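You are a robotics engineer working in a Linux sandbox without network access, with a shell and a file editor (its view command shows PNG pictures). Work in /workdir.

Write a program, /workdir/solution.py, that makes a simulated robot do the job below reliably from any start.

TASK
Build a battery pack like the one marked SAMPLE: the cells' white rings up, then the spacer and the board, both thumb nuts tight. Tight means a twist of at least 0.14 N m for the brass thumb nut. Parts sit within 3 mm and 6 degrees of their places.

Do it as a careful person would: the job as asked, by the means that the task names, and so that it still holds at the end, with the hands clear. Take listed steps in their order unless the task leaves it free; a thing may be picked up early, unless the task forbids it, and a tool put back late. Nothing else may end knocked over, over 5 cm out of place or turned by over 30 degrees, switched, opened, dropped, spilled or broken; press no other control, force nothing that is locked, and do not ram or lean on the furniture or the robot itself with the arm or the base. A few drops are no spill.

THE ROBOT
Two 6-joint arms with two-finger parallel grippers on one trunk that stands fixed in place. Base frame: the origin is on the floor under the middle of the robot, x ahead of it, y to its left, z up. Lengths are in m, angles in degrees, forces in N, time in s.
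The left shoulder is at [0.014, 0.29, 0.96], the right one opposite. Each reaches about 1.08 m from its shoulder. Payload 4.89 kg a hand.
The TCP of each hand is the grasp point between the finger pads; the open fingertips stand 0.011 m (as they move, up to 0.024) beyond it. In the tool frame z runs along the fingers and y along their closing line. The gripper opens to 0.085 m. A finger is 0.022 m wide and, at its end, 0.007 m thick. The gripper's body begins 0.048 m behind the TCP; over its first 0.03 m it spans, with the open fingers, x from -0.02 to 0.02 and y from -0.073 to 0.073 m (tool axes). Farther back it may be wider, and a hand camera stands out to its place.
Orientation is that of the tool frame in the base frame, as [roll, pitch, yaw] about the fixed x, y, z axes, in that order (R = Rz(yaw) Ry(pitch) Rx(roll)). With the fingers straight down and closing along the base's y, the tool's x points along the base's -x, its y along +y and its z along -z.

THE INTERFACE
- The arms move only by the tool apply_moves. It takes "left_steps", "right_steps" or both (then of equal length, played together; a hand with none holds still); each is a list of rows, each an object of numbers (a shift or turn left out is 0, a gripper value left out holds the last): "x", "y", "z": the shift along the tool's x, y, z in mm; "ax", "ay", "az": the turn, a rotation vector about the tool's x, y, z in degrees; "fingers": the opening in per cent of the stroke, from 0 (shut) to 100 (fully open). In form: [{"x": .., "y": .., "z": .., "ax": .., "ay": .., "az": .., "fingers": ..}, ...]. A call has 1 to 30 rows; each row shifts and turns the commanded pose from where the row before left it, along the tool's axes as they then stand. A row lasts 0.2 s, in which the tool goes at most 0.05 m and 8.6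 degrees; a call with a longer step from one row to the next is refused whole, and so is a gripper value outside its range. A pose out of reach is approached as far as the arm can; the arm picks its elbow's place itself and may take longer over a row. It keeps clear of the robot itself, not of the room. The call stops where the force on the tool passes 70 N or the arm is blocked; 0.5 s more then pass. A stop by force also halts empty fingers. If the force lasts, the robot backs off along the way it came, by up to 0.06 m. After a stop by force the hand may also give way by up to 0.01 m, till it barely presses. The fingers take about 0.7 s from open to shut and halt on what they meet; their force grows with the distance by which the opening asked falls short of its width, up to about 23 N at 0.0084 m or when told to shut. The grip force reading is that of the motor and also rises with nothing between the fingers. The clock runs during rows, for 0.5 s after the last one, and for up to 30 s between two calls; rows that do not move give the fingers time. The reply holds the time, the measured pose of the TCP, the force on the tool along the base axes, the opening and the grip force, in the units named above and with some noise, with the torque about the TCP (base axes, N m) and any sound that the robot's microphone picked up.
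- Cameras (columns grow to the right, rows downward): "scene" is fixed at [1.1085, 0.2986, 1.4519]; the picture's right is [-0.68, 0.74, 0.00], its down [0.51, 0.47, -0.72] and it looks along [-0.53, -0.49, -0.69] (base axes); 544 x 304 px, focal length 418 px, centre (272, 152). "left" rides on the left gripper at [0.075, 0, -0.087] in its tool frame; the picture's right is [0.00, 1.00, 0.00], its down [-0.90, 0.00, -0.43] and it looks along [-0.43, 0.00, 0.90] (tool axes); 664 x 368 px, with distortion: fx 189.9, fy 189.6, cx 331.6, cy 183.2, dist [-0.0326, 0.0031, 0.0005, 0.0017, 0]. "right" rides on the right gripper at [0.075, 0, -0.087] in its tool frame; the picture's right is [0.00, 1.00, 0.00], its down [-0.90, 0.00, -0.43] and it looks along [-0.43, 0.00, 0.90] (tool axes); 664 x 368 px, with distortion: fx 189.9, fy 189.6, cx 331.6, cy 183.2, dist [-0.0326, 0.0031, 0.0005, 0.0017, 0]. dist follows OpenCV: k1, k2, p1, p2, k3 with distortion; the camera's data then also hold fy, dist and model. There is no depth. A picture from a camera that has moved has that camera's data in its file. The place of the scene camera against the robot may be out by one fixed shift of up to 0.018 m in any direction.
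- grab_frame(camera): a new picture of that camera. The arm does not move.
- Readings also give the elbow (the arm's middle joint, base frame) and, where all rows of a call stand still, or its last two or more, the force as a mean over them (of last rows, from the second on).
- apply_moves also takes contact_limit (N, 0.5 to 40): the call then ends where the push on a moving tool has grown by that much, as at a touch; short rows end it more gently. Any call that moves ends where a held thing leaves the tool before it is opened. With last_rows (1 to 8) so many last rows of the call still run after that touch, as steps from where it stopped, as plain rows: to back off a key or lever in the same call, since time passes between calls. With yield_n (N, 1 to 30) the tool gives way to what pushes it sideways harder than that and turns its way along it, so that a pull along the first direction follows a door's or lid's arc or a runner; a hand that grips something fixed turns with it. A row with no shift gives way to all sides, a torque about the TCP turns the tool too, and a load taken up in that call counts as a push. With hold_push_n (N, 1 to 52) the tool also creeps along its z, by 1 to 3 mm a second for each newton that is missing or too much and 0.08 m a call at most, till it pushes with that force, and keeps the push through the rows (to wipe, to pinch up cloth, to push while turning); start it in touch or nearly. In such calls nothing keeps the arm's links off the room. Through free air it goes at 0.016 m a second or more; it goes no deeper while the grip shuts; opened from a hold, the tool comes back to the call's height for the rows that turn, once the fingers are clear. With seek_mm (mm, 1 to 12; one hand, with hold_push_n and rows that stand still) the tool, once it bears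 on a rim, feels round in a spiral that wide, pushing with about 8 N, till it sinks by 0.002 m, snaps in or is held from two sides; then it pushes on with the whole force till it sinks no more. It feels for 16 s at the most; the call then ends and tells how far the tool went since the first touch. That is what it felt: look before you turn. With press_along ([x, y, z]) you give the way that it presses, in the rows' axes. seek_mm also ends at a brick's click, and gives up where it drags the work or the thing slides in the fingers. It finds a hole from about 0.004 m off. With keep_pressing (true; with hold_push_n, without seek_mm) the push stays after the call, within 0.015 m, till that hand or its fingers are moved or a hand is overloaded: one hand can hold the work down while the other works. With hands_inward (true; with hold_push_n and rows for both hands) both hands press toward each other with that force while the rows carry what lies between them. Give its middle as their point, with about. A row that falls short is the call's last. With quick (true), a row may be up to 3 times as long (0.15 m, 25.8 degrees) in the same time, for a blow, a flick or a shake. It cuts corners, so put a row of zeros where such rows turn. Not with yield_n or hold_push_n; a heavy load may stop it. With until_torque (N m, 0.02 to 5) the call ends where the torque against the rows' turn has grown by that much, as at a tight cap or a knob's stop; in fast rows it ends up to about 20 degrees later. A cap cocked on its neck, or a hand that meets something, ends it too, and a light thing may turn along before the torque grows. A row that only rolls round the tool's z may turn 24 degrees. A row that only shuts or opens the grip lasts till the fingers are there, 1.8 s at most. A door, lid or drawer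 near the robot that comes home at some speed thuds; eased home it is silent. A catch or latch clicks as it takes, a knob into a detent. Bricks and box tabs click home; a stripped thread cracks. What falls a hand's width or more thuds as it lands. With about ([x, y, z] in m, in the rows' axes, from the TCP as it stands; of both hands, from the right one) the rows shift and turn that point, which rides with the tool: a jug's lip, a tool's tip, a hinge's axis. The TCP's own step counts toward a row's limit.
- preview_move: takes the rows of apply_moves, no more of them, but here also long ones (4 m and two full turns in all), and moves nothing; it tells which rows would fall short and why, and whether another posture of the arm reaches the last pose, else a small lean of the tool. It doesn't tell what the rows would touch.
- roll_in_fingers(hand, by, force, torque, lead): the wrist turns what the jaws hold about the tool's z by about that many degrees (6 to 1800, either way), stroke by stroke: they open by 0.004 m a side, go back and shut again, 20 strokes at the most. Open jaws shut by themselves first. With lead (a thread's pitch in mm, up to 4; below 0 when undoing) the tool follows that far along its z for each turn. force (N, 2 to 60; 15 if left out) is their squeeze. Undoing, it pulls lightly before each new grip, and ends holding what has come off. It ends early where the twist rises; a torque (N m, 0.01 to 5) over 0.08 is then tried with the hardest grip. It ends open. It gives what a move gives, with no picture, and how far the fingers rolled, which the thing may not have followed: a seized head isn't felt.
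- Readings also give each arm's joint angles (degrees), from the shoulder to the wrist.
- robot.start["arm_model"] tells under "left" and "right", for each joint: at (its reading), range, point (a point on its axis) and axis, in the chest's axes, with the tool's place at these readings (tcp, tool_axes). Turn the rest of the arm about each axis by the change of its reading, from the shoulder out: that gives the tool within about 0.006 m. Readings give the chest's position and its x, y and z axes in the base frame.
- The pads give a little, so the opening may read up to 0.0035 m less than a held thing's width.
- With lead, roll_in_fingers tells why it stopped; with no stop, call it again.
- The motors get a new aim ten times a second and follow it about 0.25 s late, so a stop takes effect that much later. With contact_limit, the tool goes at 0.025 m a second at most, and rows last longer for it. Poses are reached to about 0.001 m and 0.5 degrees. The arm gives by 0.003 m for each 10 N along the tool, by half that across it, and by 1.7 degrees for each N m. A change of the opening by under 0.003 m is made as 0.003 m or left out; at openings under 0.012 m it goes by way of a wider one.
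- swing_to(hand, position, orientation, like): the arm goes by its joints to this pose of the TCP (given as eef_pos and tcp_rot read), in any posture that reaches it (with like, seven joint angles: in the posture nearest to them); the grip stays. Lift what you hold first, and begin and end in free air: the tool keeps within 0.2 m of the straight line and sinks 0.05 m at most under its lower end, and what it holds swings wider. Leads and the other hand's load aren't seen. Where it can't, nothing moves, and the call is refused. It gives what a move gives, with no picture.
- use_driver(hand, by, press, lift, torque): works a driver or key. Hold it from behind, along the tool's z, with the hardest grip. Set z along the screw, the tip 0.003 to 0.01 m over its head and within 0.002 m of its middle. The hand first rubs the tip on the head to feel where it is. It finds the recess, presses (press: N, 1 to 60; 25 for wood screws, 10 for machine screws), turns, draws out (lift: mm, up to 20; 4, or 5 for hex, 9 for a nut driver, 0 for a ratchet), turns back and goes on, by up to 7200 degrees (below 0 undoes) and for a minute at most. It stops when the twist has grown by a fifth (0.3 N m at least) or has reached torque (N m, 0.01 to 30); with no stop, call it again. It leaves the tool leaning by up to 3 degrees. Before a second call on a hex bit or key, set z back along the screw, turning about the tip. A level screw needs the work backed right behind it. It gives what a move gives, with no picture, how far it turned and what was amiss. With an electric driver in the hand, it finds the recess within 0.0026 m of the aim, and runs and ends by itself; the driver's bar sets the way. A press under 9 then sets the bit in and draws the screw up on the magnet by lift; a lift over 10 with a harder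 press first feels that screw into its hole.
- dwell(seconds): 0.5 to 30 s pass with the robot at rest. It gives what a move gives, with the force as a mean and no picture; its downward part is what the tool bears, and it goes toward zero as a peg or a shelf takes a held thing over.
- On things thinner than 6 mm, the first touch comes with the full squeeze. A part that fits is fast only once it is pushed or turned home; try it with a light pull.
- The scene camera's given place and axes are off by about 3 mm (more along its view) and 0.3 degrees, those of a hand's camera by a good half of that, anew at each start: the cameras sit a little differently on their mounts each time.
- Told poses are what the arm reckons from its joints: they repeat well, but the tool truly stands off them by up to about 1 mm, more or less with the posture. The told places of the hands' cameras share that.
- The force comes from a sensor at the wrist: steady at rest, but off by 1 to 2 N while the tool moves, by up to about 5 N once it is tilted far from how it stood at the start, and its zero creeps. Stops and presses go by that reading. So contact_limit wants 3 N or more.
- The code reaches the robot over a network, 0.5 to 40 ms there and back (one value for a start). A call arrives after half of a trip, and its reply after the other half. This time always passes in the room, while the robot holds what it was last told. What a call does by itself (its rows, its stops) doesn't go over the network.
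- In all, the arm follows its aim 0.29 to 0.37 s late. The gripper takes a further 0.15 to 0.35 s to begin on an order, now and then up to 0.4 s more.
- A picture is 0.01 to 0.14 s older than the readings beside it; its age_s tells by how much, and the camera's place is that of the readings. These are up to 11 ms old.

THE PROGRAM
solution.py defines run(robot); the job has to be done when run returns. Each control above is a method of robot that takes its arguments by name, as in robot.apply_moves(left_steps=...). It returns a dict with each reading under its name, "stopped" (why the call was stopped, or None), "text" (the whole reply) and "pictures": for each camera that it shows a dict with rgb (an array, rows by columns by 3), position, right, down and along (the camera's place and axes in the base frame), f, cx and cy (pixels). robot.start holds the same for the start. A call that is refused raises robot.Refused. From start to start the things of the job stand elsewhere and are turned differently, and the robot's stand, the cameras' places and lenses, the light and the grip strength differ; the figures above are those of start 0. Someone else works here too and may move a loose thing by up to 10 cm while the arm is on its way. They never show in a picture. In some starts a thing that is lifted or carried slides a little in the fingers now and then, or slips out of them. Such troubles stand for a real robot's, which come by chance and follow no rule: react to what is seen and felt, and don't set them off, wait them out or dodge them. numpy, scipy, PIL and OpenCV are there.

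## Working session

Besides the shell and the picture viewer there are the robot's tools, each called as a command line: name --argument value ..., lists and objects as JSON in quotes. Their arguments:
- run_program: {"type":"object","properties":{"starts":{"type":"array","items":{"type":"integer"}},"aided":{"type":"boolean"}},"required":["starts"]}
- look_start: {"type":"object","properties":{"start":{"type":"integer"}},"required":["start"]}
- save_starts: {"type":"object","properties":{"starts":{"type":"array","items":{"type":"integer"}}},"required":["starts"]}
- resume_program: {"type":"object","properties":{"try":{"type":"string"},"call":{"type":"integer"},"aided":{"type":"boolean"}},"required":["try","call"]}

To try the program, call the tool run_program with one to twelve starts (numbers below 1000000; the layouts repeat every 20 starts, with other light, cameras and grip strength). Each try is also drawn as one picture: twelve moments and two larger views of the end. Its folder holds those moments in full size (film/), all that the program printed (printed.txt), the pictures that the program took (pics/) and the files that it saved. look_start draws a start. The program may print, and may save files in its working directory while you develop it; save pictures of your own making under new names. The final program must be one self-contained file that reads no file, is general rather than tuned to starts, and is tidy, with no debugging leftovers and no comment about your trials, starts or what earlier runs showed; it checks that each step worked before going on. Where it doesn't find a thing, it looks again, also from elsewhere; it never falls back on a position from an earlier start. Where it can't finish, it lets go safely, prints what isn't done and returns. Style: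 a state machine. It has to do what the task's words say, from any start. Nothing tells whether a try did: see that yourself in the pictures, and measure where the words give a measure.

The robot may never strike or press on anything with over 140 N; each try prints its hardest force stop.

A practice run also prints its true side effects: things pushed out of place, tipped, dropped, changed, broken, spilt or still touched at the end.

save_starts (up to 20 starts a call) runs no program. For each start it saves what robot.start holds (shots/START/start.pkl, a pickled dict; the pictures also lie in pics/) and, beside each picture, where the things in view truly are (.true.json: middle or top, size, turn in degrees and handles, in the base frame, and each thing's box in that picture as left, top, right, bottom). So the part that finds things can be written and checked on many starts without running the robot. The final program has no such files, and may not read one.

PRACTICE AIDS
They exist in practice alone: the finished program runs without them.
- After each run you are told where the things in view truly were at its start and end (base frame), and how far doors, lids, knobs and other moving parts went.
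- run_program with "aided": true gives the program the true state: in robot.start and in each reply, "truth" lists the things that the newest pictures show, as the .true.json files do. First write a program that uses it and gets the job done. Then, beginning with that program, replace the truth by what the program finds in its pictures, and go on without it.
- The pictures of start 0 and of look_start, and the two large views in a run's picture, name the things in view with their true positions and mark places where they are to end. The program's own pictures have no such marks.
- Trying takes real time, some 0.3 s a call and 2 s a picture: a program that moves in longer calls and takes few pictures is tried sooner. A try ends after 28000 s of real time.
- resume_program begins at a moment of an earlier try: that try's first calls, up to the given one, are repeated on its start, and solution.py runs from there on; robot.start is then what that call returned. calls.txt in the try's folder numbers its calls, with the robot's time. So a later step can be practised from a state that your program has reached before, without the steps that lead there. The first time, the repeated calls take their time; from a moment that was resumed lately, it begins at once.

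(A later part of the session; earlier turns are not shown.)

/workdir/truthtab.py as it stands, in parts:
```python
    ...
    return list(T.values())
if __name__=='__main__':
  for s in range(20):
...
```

View /workdir/runs/002_start14/pics/000_scene.png

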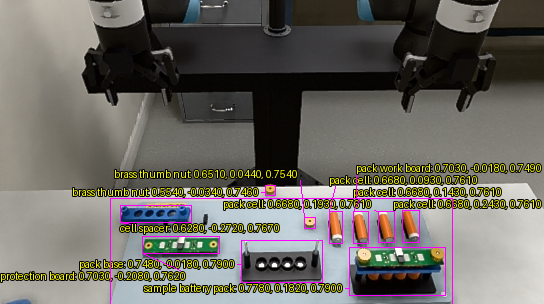

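```bash
cd /workdir; mkdir -p dev; cat > dev/mini.py <<'E'
import numpy as np, pickle, time
from scipy.spatial.transform import Rotation as Rot
def rpy(a): return Rot.from_euler('xyz',a,degrees=True).as_matrix()
def Rz(a): return Rot.from_euler('z',a,degrees=True).as_matrix()
def Ry(a): return Rot.from_euler('y',a,degrees=True).as_matrix()
def Rx(a): return Rot.from_euler('x',a,degrees=True).as_matrix()
DOWN=np.diag([-1.,1,-1])
class Rig:
    def __init__(s,robot): s.r=robot; s.last=robot.start; s.shots=[]
    def pose(s,h): return np.array(s.last[h+'_eef_pos']),rpy(s.last[h+'_tcp_rot'])
    def go(s,h,p,R=None,step=0.04,fingers=None,**kw):
        p0,R0=s.pose(h)
        if R is None: R=R0
        rv=Rot.from_matrix(R0.T@R).as_rotvec(degrees=True)
        n=int(max(1,np.ceil(np.linalg.norm(np.array(p)-p0)/step),np.ceil(np.linalg.norm(rv)/8)))
        rows=[];Rc=R0
        for i in range(n):
            d=Rc.T@(np.array(p)-p0)/n*1000
            rows.append(dict(x=d[0],y=d[1],z=d[2],ax=rv[0]/n,ay=rv[1]/n,az=rv[2]/n))
            if fingers is not None: rows[-1]['fingers']=fingers
            Rc=Rc@Rot.from_rotvec(rv/n,degrees=True).as_matrix()
        for i in range(0,n,30):
            s.last=s.r.apply_moves(**{h+'_steps':rows[i:i+30]},**kw)
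            if s.last['stopped']: print('STOP',s.last['stopped']);break
        p1,R1=s.pose(h)
        print('go',h,np.round(p,4),'err',np.round((p1-p)*1000,1),np.round(Rot.from_matrix(R.T@R1).as_rotvec(degrees=True),2),'F',s.last[h+'_ft_force'],'q',s.last[h+'_joint angles'],'t',s.last['time_s'])
    def grip(s,h,w):
        s.last=s.r.apply_moves(**{h+'_steps':[dict(fingers=w/0.085*100)]})
        print('grip',h,w,s.last[h+'_grip_width'],s.last[h+'_grip_force'])
    def snap(s,h,tag=''):
        r=s.r.grab_frame(camera=h); s.shots.append((tag,h,r)); 
        pickle.dump(s.shots,open('shots.pkl','wb'))
        return r
E
cat dev/mini.py > solution.py; cat >> solution.py <<'E'
def run(robot):
    g=Rig(robot)
    T=robot.start['truth']
    print(T)
    def find(n): return [t for t in (T['things'] if isinstance(T,dict) else T) if t['name']==n]
    h='right'
    b=np.array(find('pack base')[0]['centre'])
    g.go(h,[b[0]-0.0,b[1],0.92],DOWN); print(g.last.keys(), g.last['pictures'].keys()); print(g.last['text'])
    r=g.snap(h,'base'); print(r.keys()); print(r['text'])
    g.go(h,[b[0]+0.05,b[1],0.84],DOWN@Ry(0)); g.snap(h,'base')
    g.go(h,[b[0]+0.075,b[1],0.83],DOWN@Ry(25)); g.snap(h,'base')
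    g.go(h,[b[0]+0.0,b[1],0.92],DOWN)
    b=np.array(find('protection board')[0]['centre'])
    g.go(h,[b[0]+0.02,b[1],0.80],DOWN); g.snap(h,'board')
    g.go(h,[b[0]-0.04,b[1],0.80],DOWN); g.snap(h,'board')
    b=np.array(find('cell spacer')[0]['centre'])
    g.go(h,[b[0]+0.02,b[1],0.81],DOWN); g.snap(h,'spacer')
    g.go(h,[b[0]-0.04,b[1],0.80],DOWN); g.snap(h,'spacer')
    g.go(h,[0.55,-0.3,1.0],DOWN)
    h='left'
    b=np.array(find('sample battery pack')[0]['centre'])
    g.go(h,[b[0]+0.02,b[1],0.87],DOWN); g.snap(h,'sample')
    g.go(h,[b[0]-0.06,b[1],0.85],DOWN@Ry(-30)); g.snap(h,'sample')
    g.go(h,[b[0]-0.06,b[1],0.81],DOWN@Ry(-45)); g.snap(h,'sample')
    g.go(h,[b[0]-0.09,b[1]-0.02,0.81],DOWN); g.snap(h,'cells')
    g.go(h,[b[0]-0.12,b[1]-0.02,0.84],Rz(90)@DOWN); g.snap(h,'cells')
    g.go(h,[b[0]-0.11,b[1]-0.13,0.80],DOWN); g.snap(h,'nut')
E
```

```text
(no output)
```

run_program --starts '[14]' --aided true

```text
start 14: the program ran to its end; ended at 26 s after 28 calls; force stops 0; side effects: none; picture: runs/003_start14/film.png
truly, at the start (base frame, m): pack base middle [0.748, -0.018, 0.79], turned -90.0 degrees; pack cell middle [0.668, 0.243, 0.761], turned 90.0 degrees; pack cell middle [0.668, 0.193, 0.761], turned 90.0 degrees; pack cell middle [0.668, 0.143, 0.761], turned 90.0 degrees; pack cell middle [0.668, 0.093, 0.761], turned 90.0 degrees; cell spacer middle [0.628, -0.272, 0.767], turned -97.0 degrees; protection board middle [0.703, -0.208, 0.762], turned -90.0 degrees; brass thumb nut middle [0.651, 0.044, 0.754], turned -109.0 degrees; brass thumb nut middle [0.554, -0.034, 0.746], turned 135.0 degrees; sample battery pack middle [0.778, 0.182, 0.79], turned -90.0 degrees; pack work board middle [0.703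, -0.018, 0.749], turned -90.0 degrees
truly, at the end (base frame, m): pack base middle [0.748, -0.018, 0.79], turned -90.0 degrees; pack cell middle [0.668, 0.243, 0.761], turned 90.0 degrees; pack cell middle [0.668, 0.193, 0.761], turned 90.0 degrees; pack cell middle [0.668, 0.143, 0.761], turned 90.0 degrees; pack cell middle [0.668, 0.093, 0.761], turned 90.0 degrees; cell spacer middle [0.628, -0.272, 0.767], turned -97.0 degrees; protection board middle [0.703, -0.208, 0.762], turned -90.0 degrees; brass thumb nut middle [0.651, 0.044, 0.754], turned -109.0 degrees; brass thumb nut middle [0.554, -0.034, 0.746], turned 135.0 degrees; pack work board middle [0.703, -0.018, 0.749], turned -90.0 degrees; sample battery pack middle [0.778, 0.182, 0.79], turned -90.0 degrees
 0.4068, 1.3769]
right_eef_pos: [0.748, -0.0179, 0.9201]
right_tcp_rot: [-179.9, 0.0, -179.9]
right_ft_force: [-0.1, 0.2, -0.1]
right_wrist_torque: [-0.02, -0.02, 0.0]
right_grip_width: 0.0853
right_grip_force: 0.0
right_joint angles: [20.6, 45.9, 0.0, 58.0, 103.9, 90.1, 20.6]
right_elbow: [0.3431, -0.306, 1.256]
right joints allow a turn about the tool's z of: [150.0, -190.0]
chest position: [-0.0002, 0.0001, 0.96]
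chest axes: [[1.0, 0.0001, 0.0001], [-0.0001, 1.0, 0.0001], [-0.0001, -0.0001, 1.0]]
dict_keys(['stopped', 'text', 'taken', 'truth', 'pictures'])
taken
go right [ 0.798 -0.018  0.84 ] err [ 0.7 -0.3  0.6] [-0.1 -0.1 -0.1] F [0.7, -0.2, 0.9] q [19.4, 56.5, 0.0, 50.2, 106.8, 90.0, 19.3] t 3.7
go right [ 0.823 -0.018  0.83 ] err [-9.1 -0.2  2.4] [-0.44 -9.1   0.35] F [0.2, -0.4, 0.2] q [17.6, 78.7, 0.0, 4.3, 67.9, 84.9, 17.3] t 5.0
go right [ 0.748 -0.018  0.92 ] err [-0.9 -1.1  0.6] [-0.1  0.1 -0.1] F [0.1, -0.4, -0.2] q [20.6, 45.7, 0.0, 58.2, 103.8, 89.9, 20.5] t 6.4
go right [ 0.723 -0.208  0.8  ] err [1.4 0.  0.8] [ 0.2 -0.3 -0.2] F [0.6, 0.7, 0.4] q [6.7, 40.3, 0.0, 87.8, 128.3, 90.3, 6.5] t 8.2
go right [ 0.663 -0.208  0.8  ] err [-0.4  0.6  0.5] [ 0.3  0.1 -0.1] F [0.2, -0.3, 0.2] q [7.5, 34.3, 0.0, 98.8, 133.0, 90.3, 7.3] t 9.3
go right [ 0.648 -0.272  0.81 ] err [ 0.3 -0.8 -0.1] [-0.3  0.2  0.3] F [0.3, -0.3, 0.2] q [1.2, 30.1, 0.0, 104.6, 134.5, 89.7, 1.5] t 10.3
go right [ 0.588 -0.272  0.8  ] err [-0.2  0.4 -0.1] [-0.1 -0.3 -0.1] F [0.4, 0.0, 0.2] q [1.5, 25.3, 0.0, 115.3, 140.9, 89.9, 1.4] t 11.5
go right [ 0.55 -0.3   1.  ] err [0.2 0.7 0.6] [ 0.3 -0.1 -0.1] F [-0.1, 0.4, -0.2] q [-1.4, 2.9, 0.0, 108.3, 111.3, 90.3, -1.5] t 13.4
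go left [0.798 0.182 0.87 ] err [-0.4 -0.2 -0.3] [-0.   0.1 -0. ] F [0.4, 0.0, 0.3] q [7.9, 45.1, 0.0, 67.1, 112.1, 90.0, 7.9] t 15.4
go left [0.718 0.182 0.85 ] err [0.2 0.5 0. ] [ 0.3 -0.  -0. ] F [-0.4, -1.2, -1.4] q [10.6, 33.7, 0.0, 107.0, 170.3, 95.0, 9.2] t 16.9
go left [0.718 0.182 0.81 ] err [-1.  -0.4 -0.5] [-0.13 -0.    0.07] F [-0.2, -1.4, -1.2] q [11.8, 43.5, 0.0, 112.3, 200.2, 98.5, 8.4] t 17.9
go left [0.688 0.162 0.81 ] err [ 0.8 -0.2  0.1] [-0.2 -0.2 -0. ] F [0.5, -0.2, -0.3] q [11.0, 37.7, 0.0, 91.0, 128.8, 90.3, 11.0] t 19.8
go left [0.658 0.162 0.84 ] err [-0.2  0.3  0. ] [ 0.1  0.1 -0. ] F [0.6, 0.4, 1.0] q [11.4, 32.0, 0.0, 95.5, 127.6, 89.9, 101.4] t 22.8
go left [0.668 0.052 0.8  ] err [0.1 0.1 0.6] [0.  0.  0.1] F [-0.2, -0.1, 0.0] q [20.3, 41.8, 0.0, 84.8, 126.7, 90.0, 20.2] t 25.9
```

```bash
cd /workdir; ls -R runs/003_start14; head -c 3500 runs/003_start14/printed.txt; cat runs/003_start14/calls.txt | cut -c1-200 | head
```

```text
runs/003_start14:
calls.txt
film
film.png
pics
printed.txt
shots.pkl
solution.py

runs/003_start14/film:
00_0s.png
01_0s.png
02_6s.png
03_6s.png
04_12s.png
05_12s.png
06_17s.png
07_17s.png
08_23s.png
09_23s.png
10_26s.png
11_26s.png

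runs/003_start14/pics:
000_left.json
000_left.png
000_right.json
000_right.png
000_scene.json
000_scene.png
002_right.json
002_right.png
004_right.json
004_right.png
006_right.json
006_right.png
010_right.json
010_right.png
012_right.json
012_right.png
014_right.json
014_right.png
017_right.json
017_right.png
020_left.json
020_left.png
023_left.json
023_left.png
025_left.json
025_left.png
027_left.json
027_left.png
030_left.json
030_left.png
032_left.json
032_left.png
[{'name': 'pack base', 'centre': [0.748, -0.018, 0.79], 'size': [0.148, 0.06, 0.084], 'yaw': -90.0, 'tilt': 0, 'foot_top_z': [0.748, 0.832]}, {'name': 'pack cell', 'centre': [0.668, 0.243, 0.761], 'size': [0.018, 0.018, 0.065], 'yaw': 90.0, 'tilt': 90, 'foot_top_z': [0.751, 0.771]}, {'name': 'pack cell', 'centre': [0.668, 0.193, 0.761], 'size': [0.018, 0.018, 0.065], 'yaw': 90.0, 'tilt': 90, 'foot_top_z': [0.751, 0.771]}, {'name': 'pack cell', 'centre': [0.668, 0.143, 0.761], 'size': [0.018, 0.018, 0.065], 'yaw': 90.0, 'tilt': 90, 'foot_top_z': [0.751, 0.771]}, {'name': 'pack cell', 'centre': [0.668, 0.093, 0.761], 'size': [0.018, 0.018, 0.065], 'yaw': 90.0, 'tilt': 90, 'foot_top_z': [0.751, 0.771]}, {'name': 'cell spacer', 'centre': [0.628, -0.272, 0.767], 'size': [0.148, 0.03, 0.023], 'yaw': -97.0, 'tilt': 8, 'foot_top_z': [0.745, 0.788]}, {'name': 'protection board', 'centre': [0.703, -0.208, 0.762], 'size': [0.144, 0.03, 0.008], 'yaw': -90.0, 'tilt': 0, 'foot_top_z': [0.758, 0.766]}, {'name': 'brass thumb nut', 'centre': [0.651, 0.044, 0.754], 'size': [0.022, 0.021, 0.012], 'yaw': -109.0, 'tilt': 0, 'foot_top_z': [0.748, 0.76]}, {'name': 'brass thumb nut', 'centre': [0.554, -0.034, 0.746], 'size': [0.022, 0.021, 0.012], 'yaw': 135.0, 'tilt': 0, 'foot_top_z': [0.74, 0.752]}, {'name': 'sample battery pack',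 'centre': [0.778, 0.182, 0.79], 'size': [0.148, 0.06, 0.085], 'yaw': -90.0, 'tilt': 0, 'foot_top_z': [0.748, 0.833]}, {'name': 'pack work board', 'centre': [0.703, -0.018, 0.749], 'size': [0.6, 0.24, 0.018], 'yaw': -90.0, 'tilt': 0, 'foot_top_z': [0.74, 0.758]}]
go right [ 0.748 -0.018  0.92 ] err [0.  0.1 0.1] [ 0.1 -0.  -0.1] F [-0.1, 0.2, -0.1] q [20.6, 45.9, 0.0, 58.0, 103.9, 90.1, 20.6] t 2.4
dict_keys(['stopped', 'text', 'time_s', 'left_eef_pos', 'left_tcp_rot', 'left_ft_force', 'left_wrist_torque', 'left_grip_width', 'left_grip_force', 'left_joint angles', 'left_elbow', 'right_eef_pos', 'right_tcp_rot', 'right_ft_force', 'right_wrist_torque', 'right_grip_width', 'right_grip_force', 'right_joint angles', 'right_elbow', "right joints allow a turn about the tool's z of", 'chest position', 'chest axes', 'truth', 'pictures']) dict_keys([])
time_s: 2.4
left_eef_pos: [0.6015, 0.2449, 1.0111]
left_tcp_rot: [180.0, 0.0, -180.0]
left_ft_force: [0.2, 0.2, 0.3]
left_wrist_torque: [-0.03, 0.04, 0.01]
left_grip_width: 0.0853
left_grip_force: 0.0
left_joint angles: [4.3, 11.0, 0.0, 97.5, 108.5, 90.0, 4.3]
left_elbow: [0.1411, 0.4068, 1.3769]
right_eef_pos: [0.748, -0.0179, 0.9201]
right_tcp_rot: [-179.9, 0.0, -179.9]
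right_ft_force: [-0.1, 0.2, -0.1]
right_wrist_torque: [-0.02, -0.02, 0.0]
right_grip_width: 0.0853
right_grip_force: 0.0
right_joint angles: [20.6, 45.9, 0.0, 58.0, 103.9, 90.1, 20.6]
right_elbow: [0.3431, -0.306, 1.256]
right joints allow a turn about the tool's z of: [150.0, -190.0]
chest position: [-0.0002, 0.0001, 0.96]
chest axes: [[1.0, 0.0001, 0.0001], [-0.0001, 1.0, 0.0001], [-0.0001, -0.0001, 1.0]]
dict_keys(['stopped', 'text', 'taken', 'truth', 'pictures'])
taken
go right [ 0.798 -0.018  0.84 ] err [ 0.7 -0.3  0.6] [-0.1 -0.1 -0.1] F [0.7, -0.2, 0.9] q [19.4, 56.5, 0.0, 50.2, 106.8, 90.0, 19.3] t 3.7
go right [ 0.823 -0.018  0.83 ] err [-9.1 -0.2  2.4] [-0.44 -9.1   0.35] F [0.2, -0.4, 0.2] q [17.6, 78.7, 0.0, 4.3, 67.9, 84.9, 17.3] t 5.0
go right [ 0.748 -0.018  0.92 ] err [-0.9 -1.1  0.6] [-0.1  0.1 -0.1] F [0.1, -0.4, -0.2] q [20.6, 45.7, 0.0, 58.2, 103.8, 89.9, 20.5] t 6.4
go right [ 0.723 -0.208  0.8  ] err [1.41 2.4 s apply_moves
2 2.5 s grab_frame
3 3.7 s apply_moves
4 3.7 s grab_frame
5 5.0 s apply_moves
6 5.0 s grab_frame
7 6.4 s apply_moves
8 8.2 s apply_moves
9 8.2 s grab_frame
10 9.3 s apply_moves
```

```bash
cd /workdir; cat > dev/mont.py <<'E'
import sys,cv2,numpy as np
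def mont(files,out,scale=1.5,cols=2,crop=None):
    ims=[]
    for f in files:
        im=cv2.imread(f) if isinstance(f,str) else f
        if crop: im=im[crop[1]:crop[3],crop[0]:crop[2]]
        im=cv2.resize(im,None,fx=scale,fy=scale,interpolation=cv2.INTER_CUBIC)
        if isinstance(f,str): cv2.putText(im,f.split('/')[-1],(5,15),0,0.5,(0,0,255),1)
        ims.append(im)
    h=max(i.shape[0] for i in ims);w=max(i.shape[1] for i in ims)
    rows=(len(ims)+cols-1)//cols
    W=np.zeros((h*rows,w*cols,3),np.uint8)
    for k,im in enumerate(ims): W[(k//cols)*h:(k//cols)*h+im.shape[0],(k%cols)*w:(k%cols)*w+im.shape[1]]=im
    cv2.imwrite(out,W)
if __name__=='__main__':
    out=sys.argv[1];scale=float(sys.argv[2]);cols=int(sys.argv[3]);crop=eval(sys.argv[4])
    mont(sys.argv[5:],out,scale,cols,crop)
E
P=runs/003_start14/pics; python3 dev/mont.py v/a.png 2 2 "(132,30,532,300)" $P/002_right.png $P/004_right.png $P/006_right.png $P/010_right.png $P/012_right.png $P/014_right.png;  python3 dev/mont.py v/b.png 2 2 "(132,30,532,300)" $P/020_left.png $P/023_left.png $P/025_left.png $P/027_left.png $P/030_left.png $P/032_left.png
```

```text
(no output)
```

View /workdir/v/a.png

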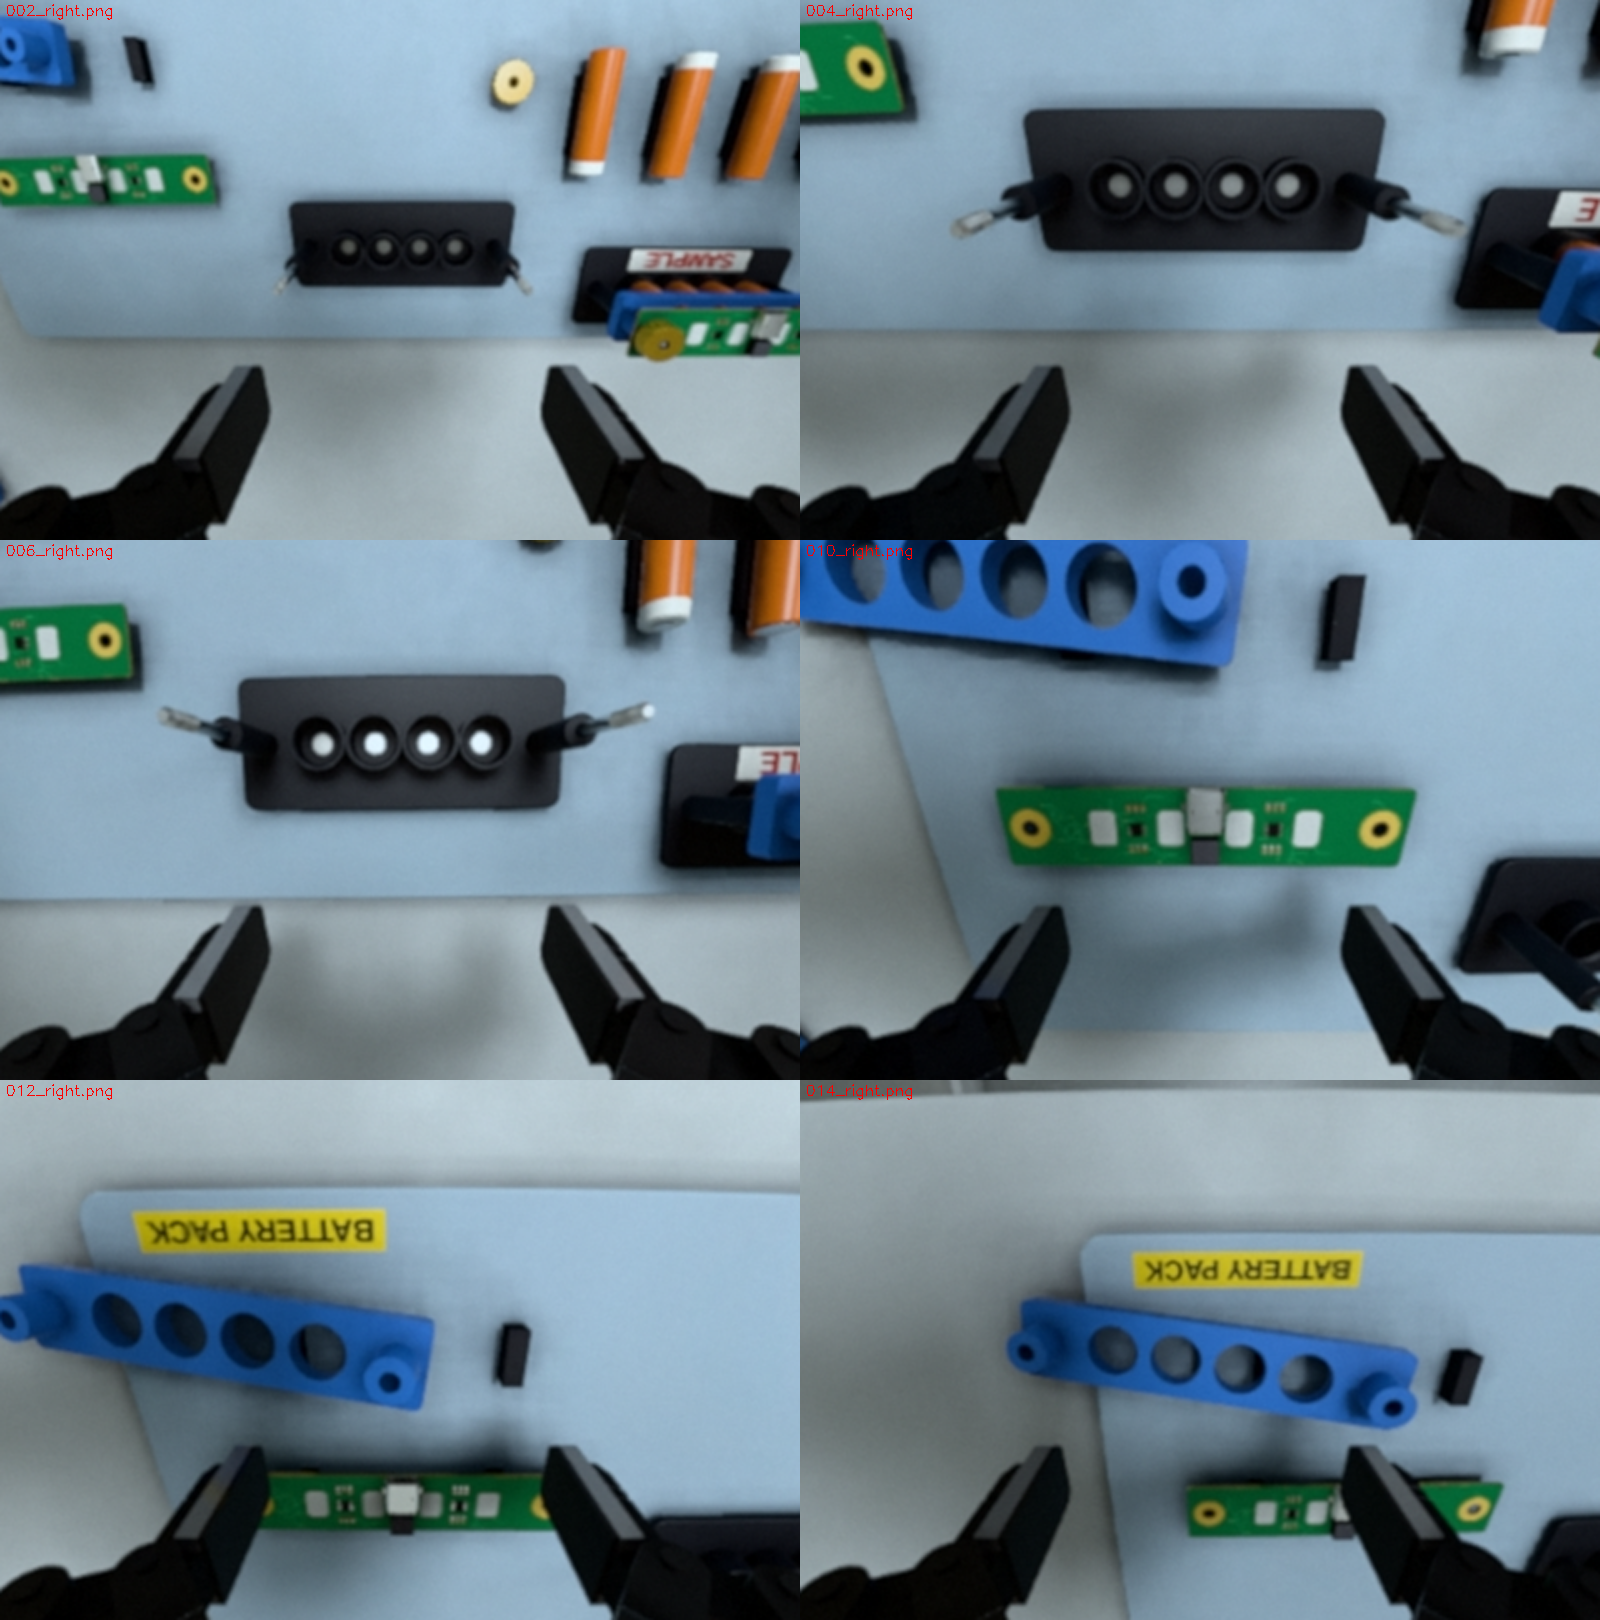

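View /workdir/v/b.png

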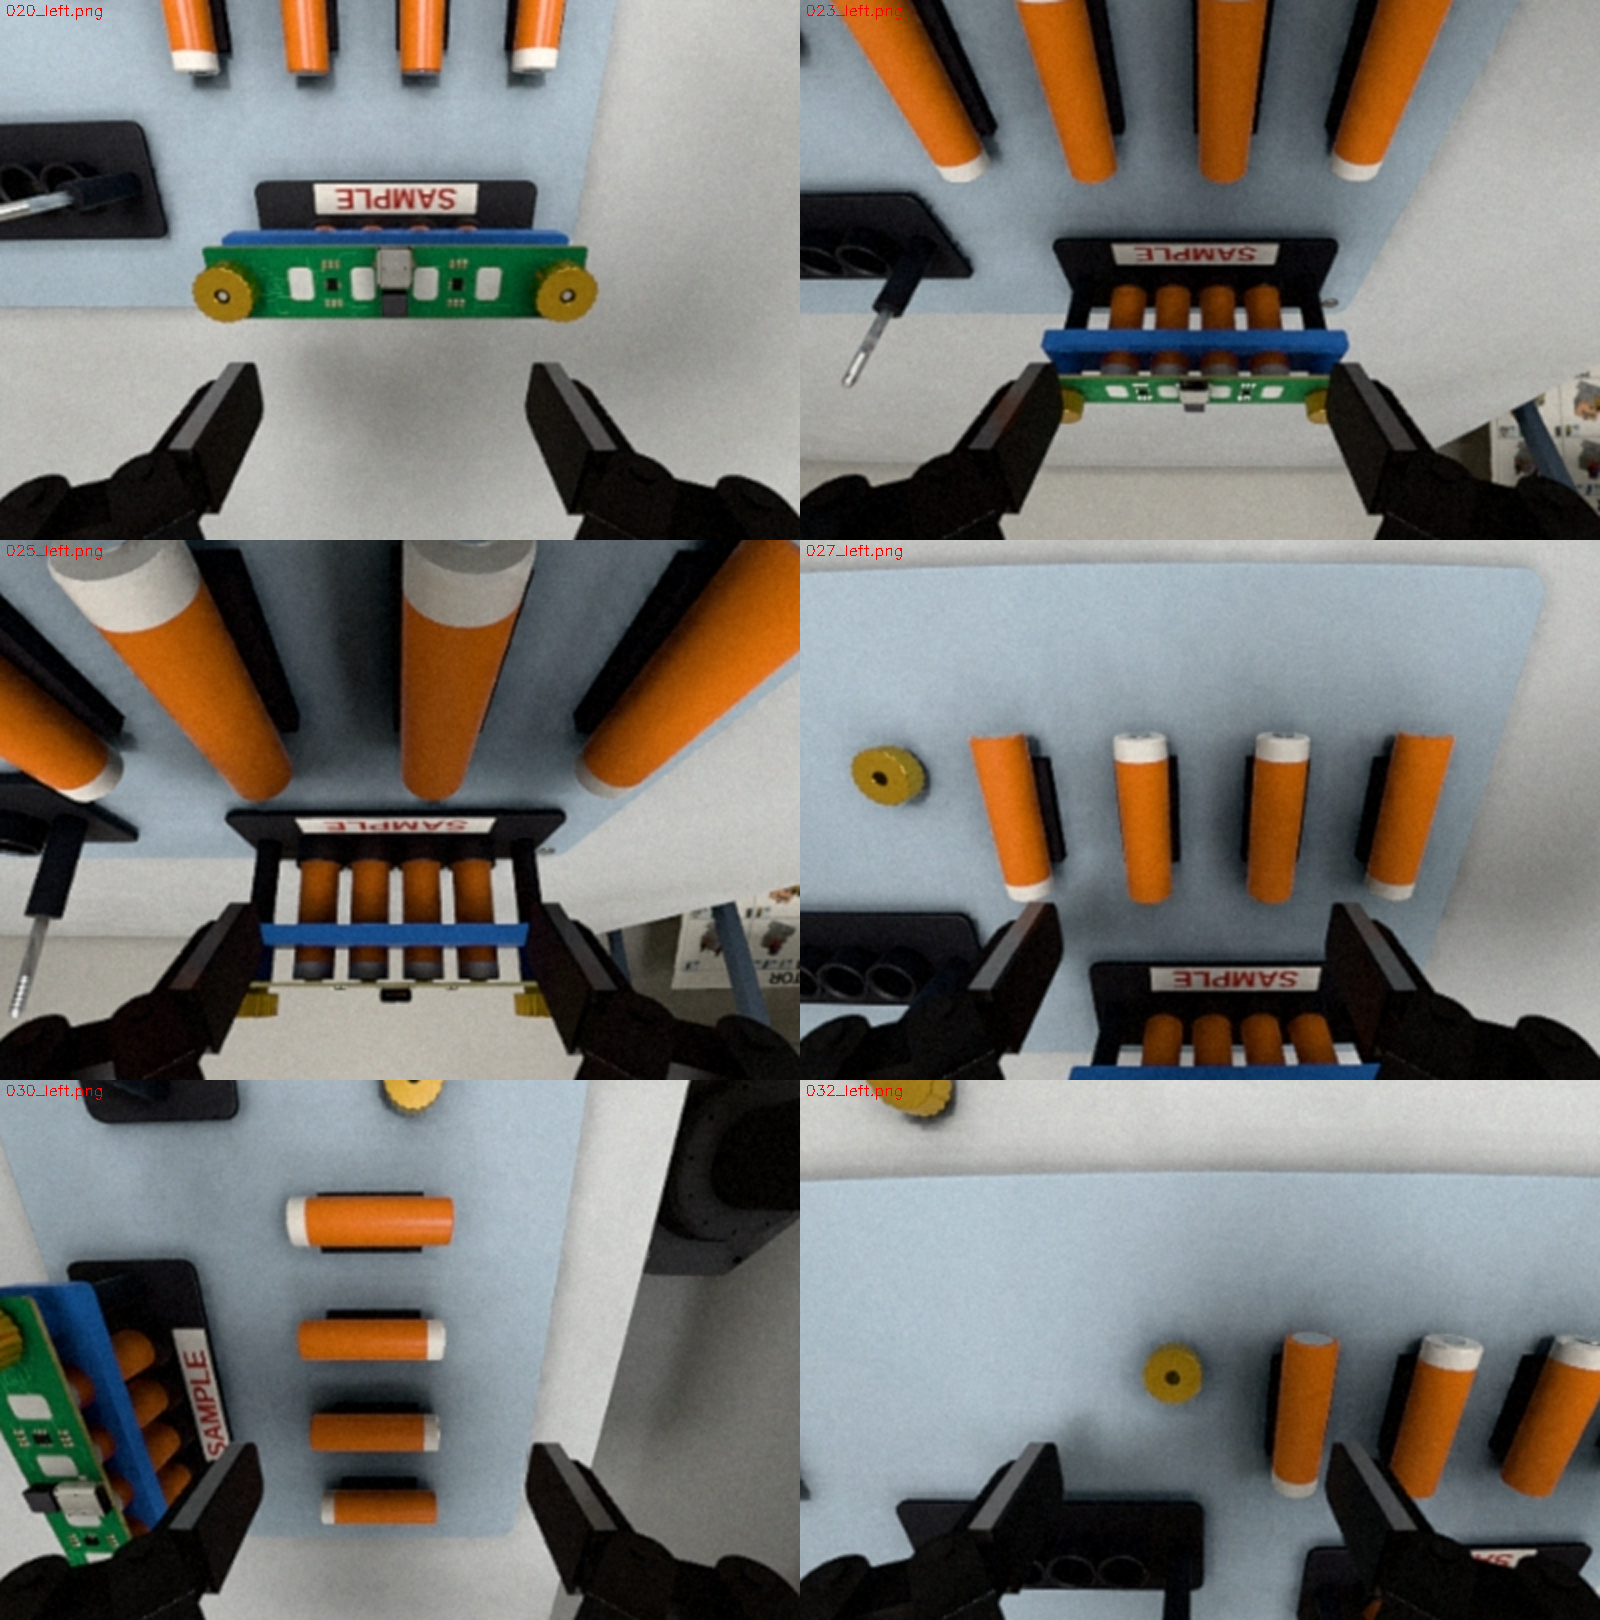

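```bash
cd /workdir; cat > dev/camchk.py <<'E'
import pickle,numpy as np,cv2,sys
sys.path.insert(0,'dev')
from mini import *
from mont import mont
ims=[]
for s in range(20):
    d=pickle.load(open(f'shots/{s}/start.pkl','rb'))
    for h in ['left','right']:
        p=d['pictures'][h]; R=rpy(d[h+'_tcp_rot']); t=np.array(d[h+'_eef_pos'])
        C=np.array([p['right'],p['down'],p['along']]).T
        N=np.array([[0,1,0],[-.902,0,-.431],[-.431,0,.902]]).T
        print(s,h[0],np.round(R.T@(p['position']-t)*1000,1),np.round(Rot.from_matrix(R.T@C@N.T).as_rotvec(degrees=True),2),p['f'],p['fy'],p['cx'],p['cy'],p['dist'][:2],p['rgb'].shape[:2],d[h+'_grip_width'])
        if s<12 and h=='left': ims.append(cv2.cvtColor(p['rgb'],cv2.COLOR_RGB2BGR))
mont(ims,'v/a.png',0.8,3)
E
python3 dev/camchk.py
```

```text
0 l [ 74.   -1.8 -86.4] [-0.09 -0.07 -0.13] 189.9 189.6 331.6 183.2 [-0.0326  0.0031] (368, 664) 0.0851
0 r [ 74.6  -0.8 -87. ] [-0.09 -0.08 -0.11] 189.9 189.6 331.6 183.2 [-0.0326  0.0031] (368, 664) 0.0851
1 l [ 77.3   0.7 -86.5] [ 0.14 -0.02  0.01] 189.9 189.6 331.6 183.2 [-0.0326  0.0031] (368, 664) 0.0853
1 r [ 75.9   0.1 -87.3] [ 0.09 -0.04 -0.02] 189.9 189.6 331.6 183.2 [-0.0326  0.0031] (368, 664) 0.0853
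2 l [ 76.1   2.  -86.7] [-0.02  0.1   0.05] 189.9 189.6 331.6 183.2 [-0.0326  0.0031] (368, 664) 0.0851
2 r [ 75.6   0.3 -87. ] [-0.07  0.11  0.06] 189.9 189.6 331.6 183.2 [-0.0326  0.0031] (368, 664) 0.0851
3 l [ 77.9   2.1 -86.1] [0.01 0.07 0.09] 189.9 189.6 331.6 183.2 [-0.0326  0.0031] (368, 664) 0.0851
3 r [ 75.7   0.6 -86.7] [-0.02  0.02  0.03] 189.9 189.6 331.6 183.2 [-0.0326  0.0031] (368, 664) 0.0851
4 l [ 77.3  -1.2 -86.6] [ 0.04  0.02 -0.04] 189.9 189.6 331.6 183.2 [-0.0326  0.0031] (368, 664) 0.0853
4 r [ 75.9  -0.4 -86.8] [ 0.01 -0.01 -0.04] 189.9 189.6 331.6 183.2 [-0.0326  0.0031] (368, 664) 0.0853
5 l [ 75.    2.  -86.7] [-0.    0.1   0.02] 189.9 189.6 331.6 183.2 [-0.0326  0.0031] (368, 664) 0.0852
5 r [ 75.1   0.5 -87.1] [-0.03  0.13  0.05] 189.9 189.6 331.6 183.2 [-0.0326  0.0031] (368, 664) 0.0852
6 l [ 75.7   2.7 -86.3] [-0.02  0.07  0.08] 189.9 189.6 331.6 183.2 [-0.0326  0.0031] (368, 664) 0.0852
6 r [ 75.2   0.8 -87. ] [-0.03  0.09  0.03] 189.9 189.6 331.6 183.2 [-0.0326  0.0031] (368, 664) 0.0852
7 l [ 72.7   0.9 -86.3] [ 0.09  0.05 -0.07] 189.9 189.6 331.6 183.2 [-0.0326  0.0031] (368, 664) 0.0851
7 r [ 74.6   0.  -87.2] [ 0.02 -0.03 -0.02] 189.9 189.6 331.6 183.2 [-0.0326  0.0031] (368, 664) 0.0851
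8 l [ 77.4   1.2 -86.6] [-0.07  0.03 -0.15] 189.9 189.6 331.6 183.2 [-0.0326  0.0031] (368, 664) 0.0851
8 r [ 75.5   0.6 -87.1] [-0.08  0.04 -0.1 ] 189.9 189.6 331.6 183.2 [-0.0326  0.0031] (368, 664) 0.0851
9 l [ 76.8   0.  -86.6] [ 0.02  0.11 -0.06] 189.9 189.6 331.6 183.2 [-0.0326  0.0031] (368, 664) 0.0853
9 r [ 75.3   0.3 -87.2] [-0.    0.13 -0.04] 189.9 189.6 331.6 183.2 [-0.0326  0.0031] (368, 664) 0.0853
10 l [ 77.2   0.7 -86.7] [ 0.1   0.   -0.04] 189.9 189.6 331.6 183.2 [-0.0326  0.0031] (368, 664) 0.0853
10 r [ 76.    0.3 -86.9] [ 0.07 -0.08 -0.05] 189.9 189.6 331.6 183.2 [-0.0326  0.0031] (368, 664) 0.0853
11 l [ 74.8  -2.5 -86.4] [-0.04  0.03 -0.11] 189.9 189.6 331.6 183.2 [-0.0326  0.0031] (368, 664) 0.0852
11 r [ 75.1  -0.7 -87.1] [ 0.01  0.06 -0.03] 189.9 189.6 331.6 183.2 [-0.0326  0.0031] (368, 664) 0.0852
12 l [ 73.6   1.5 -86.7] [-0.06 -0.03 -0.01] 189.9 189.6 331.6 183.2 [-0.0326  0.0031] (368, 664) 0.0851
12 r [ 74.6   0.6 -87. ] [-0.08  0.02 -0.03] 189.9 189.6 331.6 183.2 [-0.0326  0.0031] (368, 664) 0.0851
13 l [ 75.1   2.5 -86.5] [ 0.01 -0.01 -0.02] 189.9 189.6 331.6 183.2 [-0.0326  0.0031] (368, 664) 0.0853
13 r [ 75.    0.5 -86.9] [-0.01 -0.01  0.  ] 189.9 189.6 331.6 183.2 [-0.0326  0.0031] (368, 664) 0.0853
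14 l [ 77.   -0.6 -86.5] [-0.09  0.06  0.03] 189.9 189.6 331.6 183.2 [-0.0326  0.0031] (368, 664) 0.0853
14 r [ 75.8  -0.2 -87. ] [-0.09  0.04  0.05] 189.9 189.6 331.6 183.2 [-0.0326  0.0031] (368, 664) 0.0853
15 l [ 75.1   1.9 -86.3] [ 0.01  0.01 -0.01] 189.9 189.6 331.6 183.2 [-0.0326  0.0031] (368, 664) 0.0853
15 r [ 75.1   0.5 -87.1] [ 0.   -0.    0.03] 189.9 189.6 331.6 183.2 [-0.0326  0.0031] (368, 664) 0.0853
16 l [ 75.4  -2.3 -86.7] [0.09 0.05 0.05] 189.9 189.6 331.6 183.2 [-0.0326  0.0031] (368, 664) 0.0853
16 r [ 75.2  -0.6 -86.9] [ 0.1   0.03 -0.04] 189.9 189.6 331.6 183.2 [-0.0326  0.0031] (368, 664) 0.0853
17 l [ 77.9  -0.1 -86.6] [-0.04  0.14  0.03] 189.9 189.6 331.6 183.2 [-0.0326  0.0031] (368, 664) 0.0851
17 r [ 75.9  -0.1 -87.1] [-0.05  0.11  0.03] 189.9 189.6 331.6 183.2 [-0.0326  0.0031] (368, 664) 0.0851
18 l [ 75.6  -2.  -86.3] [0.08 0.06 0.06] 189.9 189.6 331.6 183.2 [-0.0326  0.0031] (368, 664) 0.0852
18 r [ 75.3  -1.  -86.9] [0.05 0.09 0.01] 189.9 189.6 331.6 183.2 [-0.0326  0.0031] (368, 664) 0.0852
19 l [ 75.9  -2.1 -86.4] [ 0.05 -0.04  0.07] 189.9 189.6 331.6 183.2 [-0.0326  0.0031] (368, 664) 0.0851
19 r [ 75.3  -0.8 -86.9] [0.06 0.01 0.11] 189.9 189.6 331.6 183.2 [-0.0326  0.0031] (368, 664) 0.0851
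```

View /workdir/v/a.png

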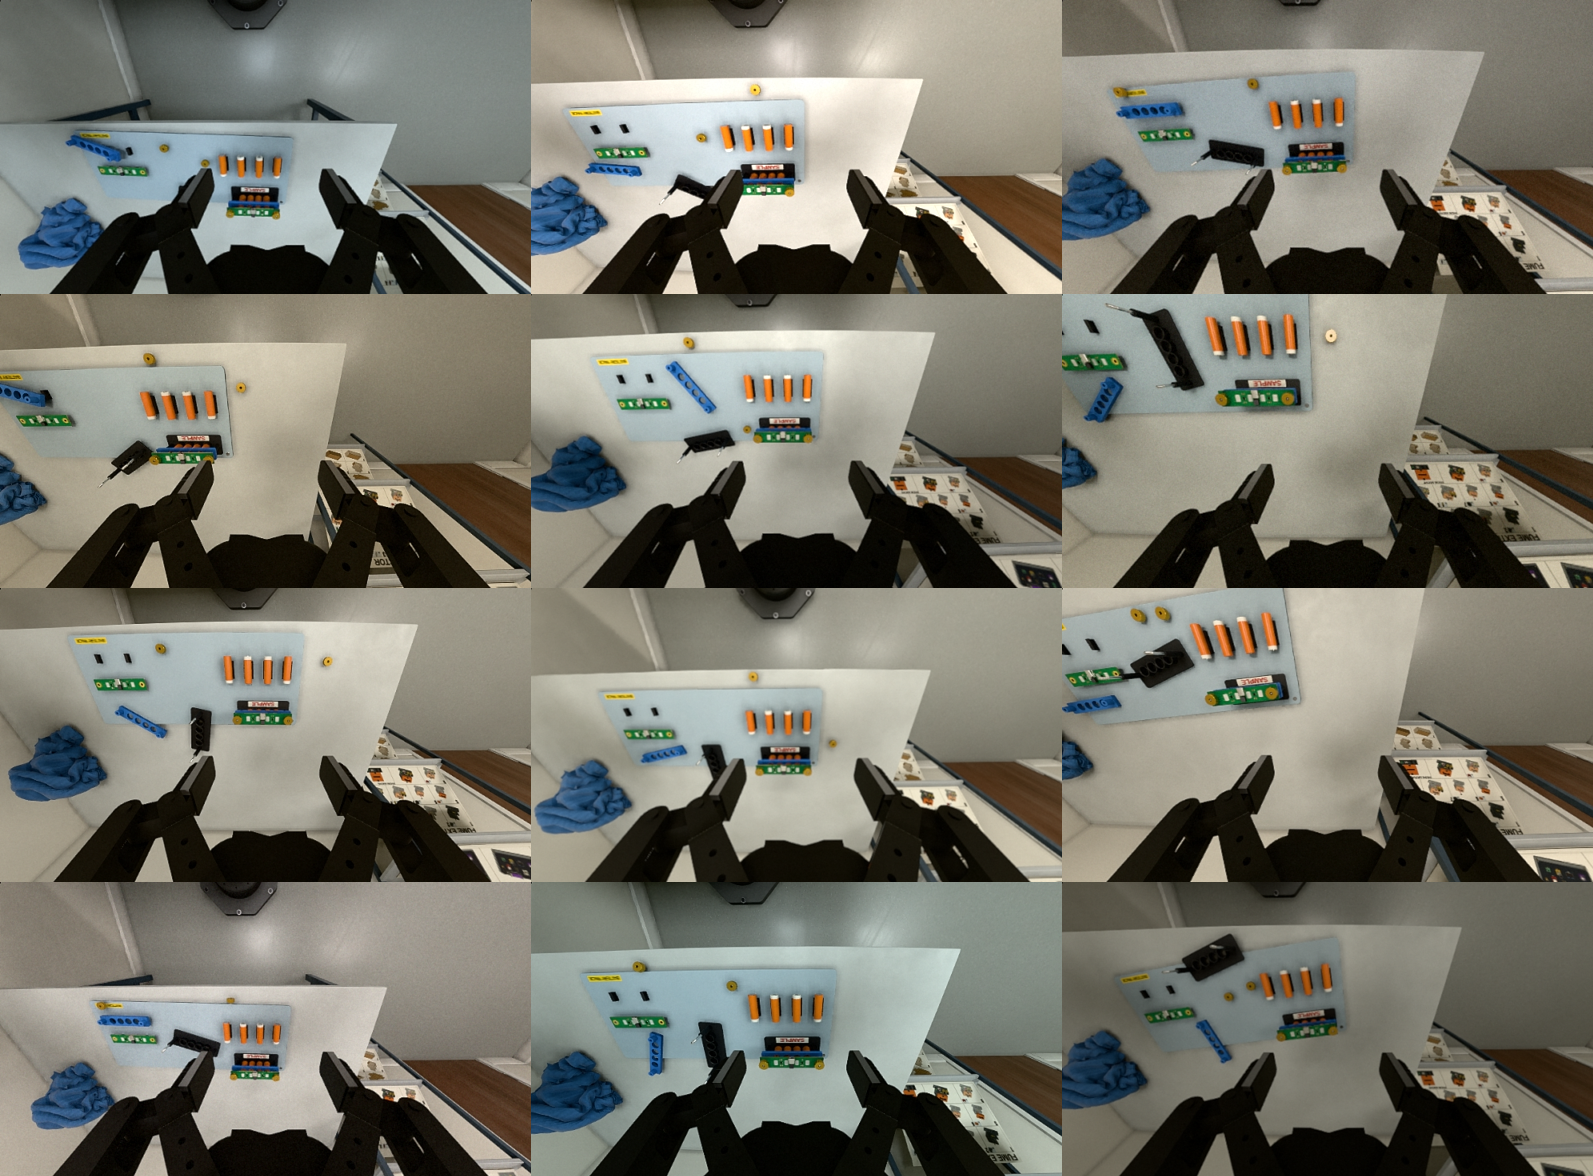

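```bash
cd /workdir; cat >> dev/mini.py <<'E'
def campose(target,yaw,dist,tilt=0):
    "tool pose whose camera looks at target from dist; tilt: lean of the tool about its y"
    R=Rz(yaw)@DOWN@Ry(tilt)
    along=R@np.array([-.431,0,.902])
    return np.array(target)-along*dist-R@np.array([.075,0,-.087]),R
E
cat dev/mini.py > solution.py; cat >> solution.py <<'E'
def run(robot):
    g=Rig(robot)
    T=robot.start['truth']
    def find(n): return [np.array(t['centre']) for t in T if t['name']==n]
    def look(h,tag,t,yaw,d,tilt=0):
        p,R=campose(t,yaw,d,tilt); g.go(h,p,R); g.last=robot.apply_moves(**{h+'_steps':[{},{}]}); g.snap(h,tag); g.shots[-1][2]['pose']=g.pose(h); g.shots[-1][2]['w']=g.last[h+'_grip_width']
    h='right'
    b=find('protection board')[0]
    g.go(h,b+[0,0,0.12],DOWN)
    for yaw,d,tilt in [(0,.14,0),(0,.13,20),(0,.16,-25),(-90,.15,0),(-140,.15,0),(-90,.2,10),(0,.2,0),(90,.15,0),(170,.15,0),(90,.2,10)]: look(h,'board',b,yaw,d,tilt)
    b=find('cell spacer')[0]
    for yaw,d,tilt in [(90,.15,0),(0,.14,0),(0,.13,20),(0,.16,-30),(-90,.15,0)]: look(h,'spacer',b,yaw,d,tilt)
    g.go(h,b+[0,0,0.15],DOWN)
    b=find('pack base')[0]-[0,0,0.02]
    g.go(h,b+[0,0,0.15],DOWN)
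    for yaw,d,tilt in [(0,.2,0),(0,.17,10),(0,.17,-25),(0,.17,-40),(0,.22,0),(90,.21,0),(170,.2,0),(90,.25,0),(-90,.21,0)]: look(h,'base',b,yaw,d,tilt)
    g.go(h,b+[0,0,0.15],DOWN)
    b=find('brass thumb nut')[1]
    g.go(h,b+[0,0,0.15],DOWN)
    for yaw,d,tilt in [(0,.125,0),(0,.125,25),(0,.13,-35)]: look(h,'nut',b,yaw,d,tilt)
    g.go(h,b+[0,0,0.06],DOWN)
    for w in [.06,.04,.03,.022,.018,0]:
        g.grip(h,w); g.snap(h,'fingers'); g.shots[-1][2]['pose']=g.pose(h); g.shots[-1][2]['w']=g.last[h+'_grip_width']
    # where are the fingertips, by opening
    for w in [0,.018,.03,.06,.085]:
        g.grip(h,w)
        g.go(h,[0.65,-0.08,0.78],DOWN)
        g.go(h,[0.65,-0.08,0.75],DOWN,step=0.001,contact_limit=4); print(g.last['text'].split('\n')[:3], g.last['right_eef_pos'])
        g.go(h,[0.65,-0.08,0.79],DOWN)
    g.go(h,[0.55,-0.3,1.0],DOWN)
    h='left'
    b=find('sample battery pack')[0]
    g.go(h,b+[-0.05,0,0.15],DOWN)
    for yaw,d,tilt in [(0,.2,0),(0,.17,-25),(0,.15,-45),(0,.22,0),(-90,.21,0),(-170,.2,0),(-90,.22,0),(0,.22,0),(90,.21,0)]: look(h,'sample',b,yaw,d,tilt)
    pickle.dump(g.shots,open('shots.pkl','wb'))
E
```

```text
(no output)
```

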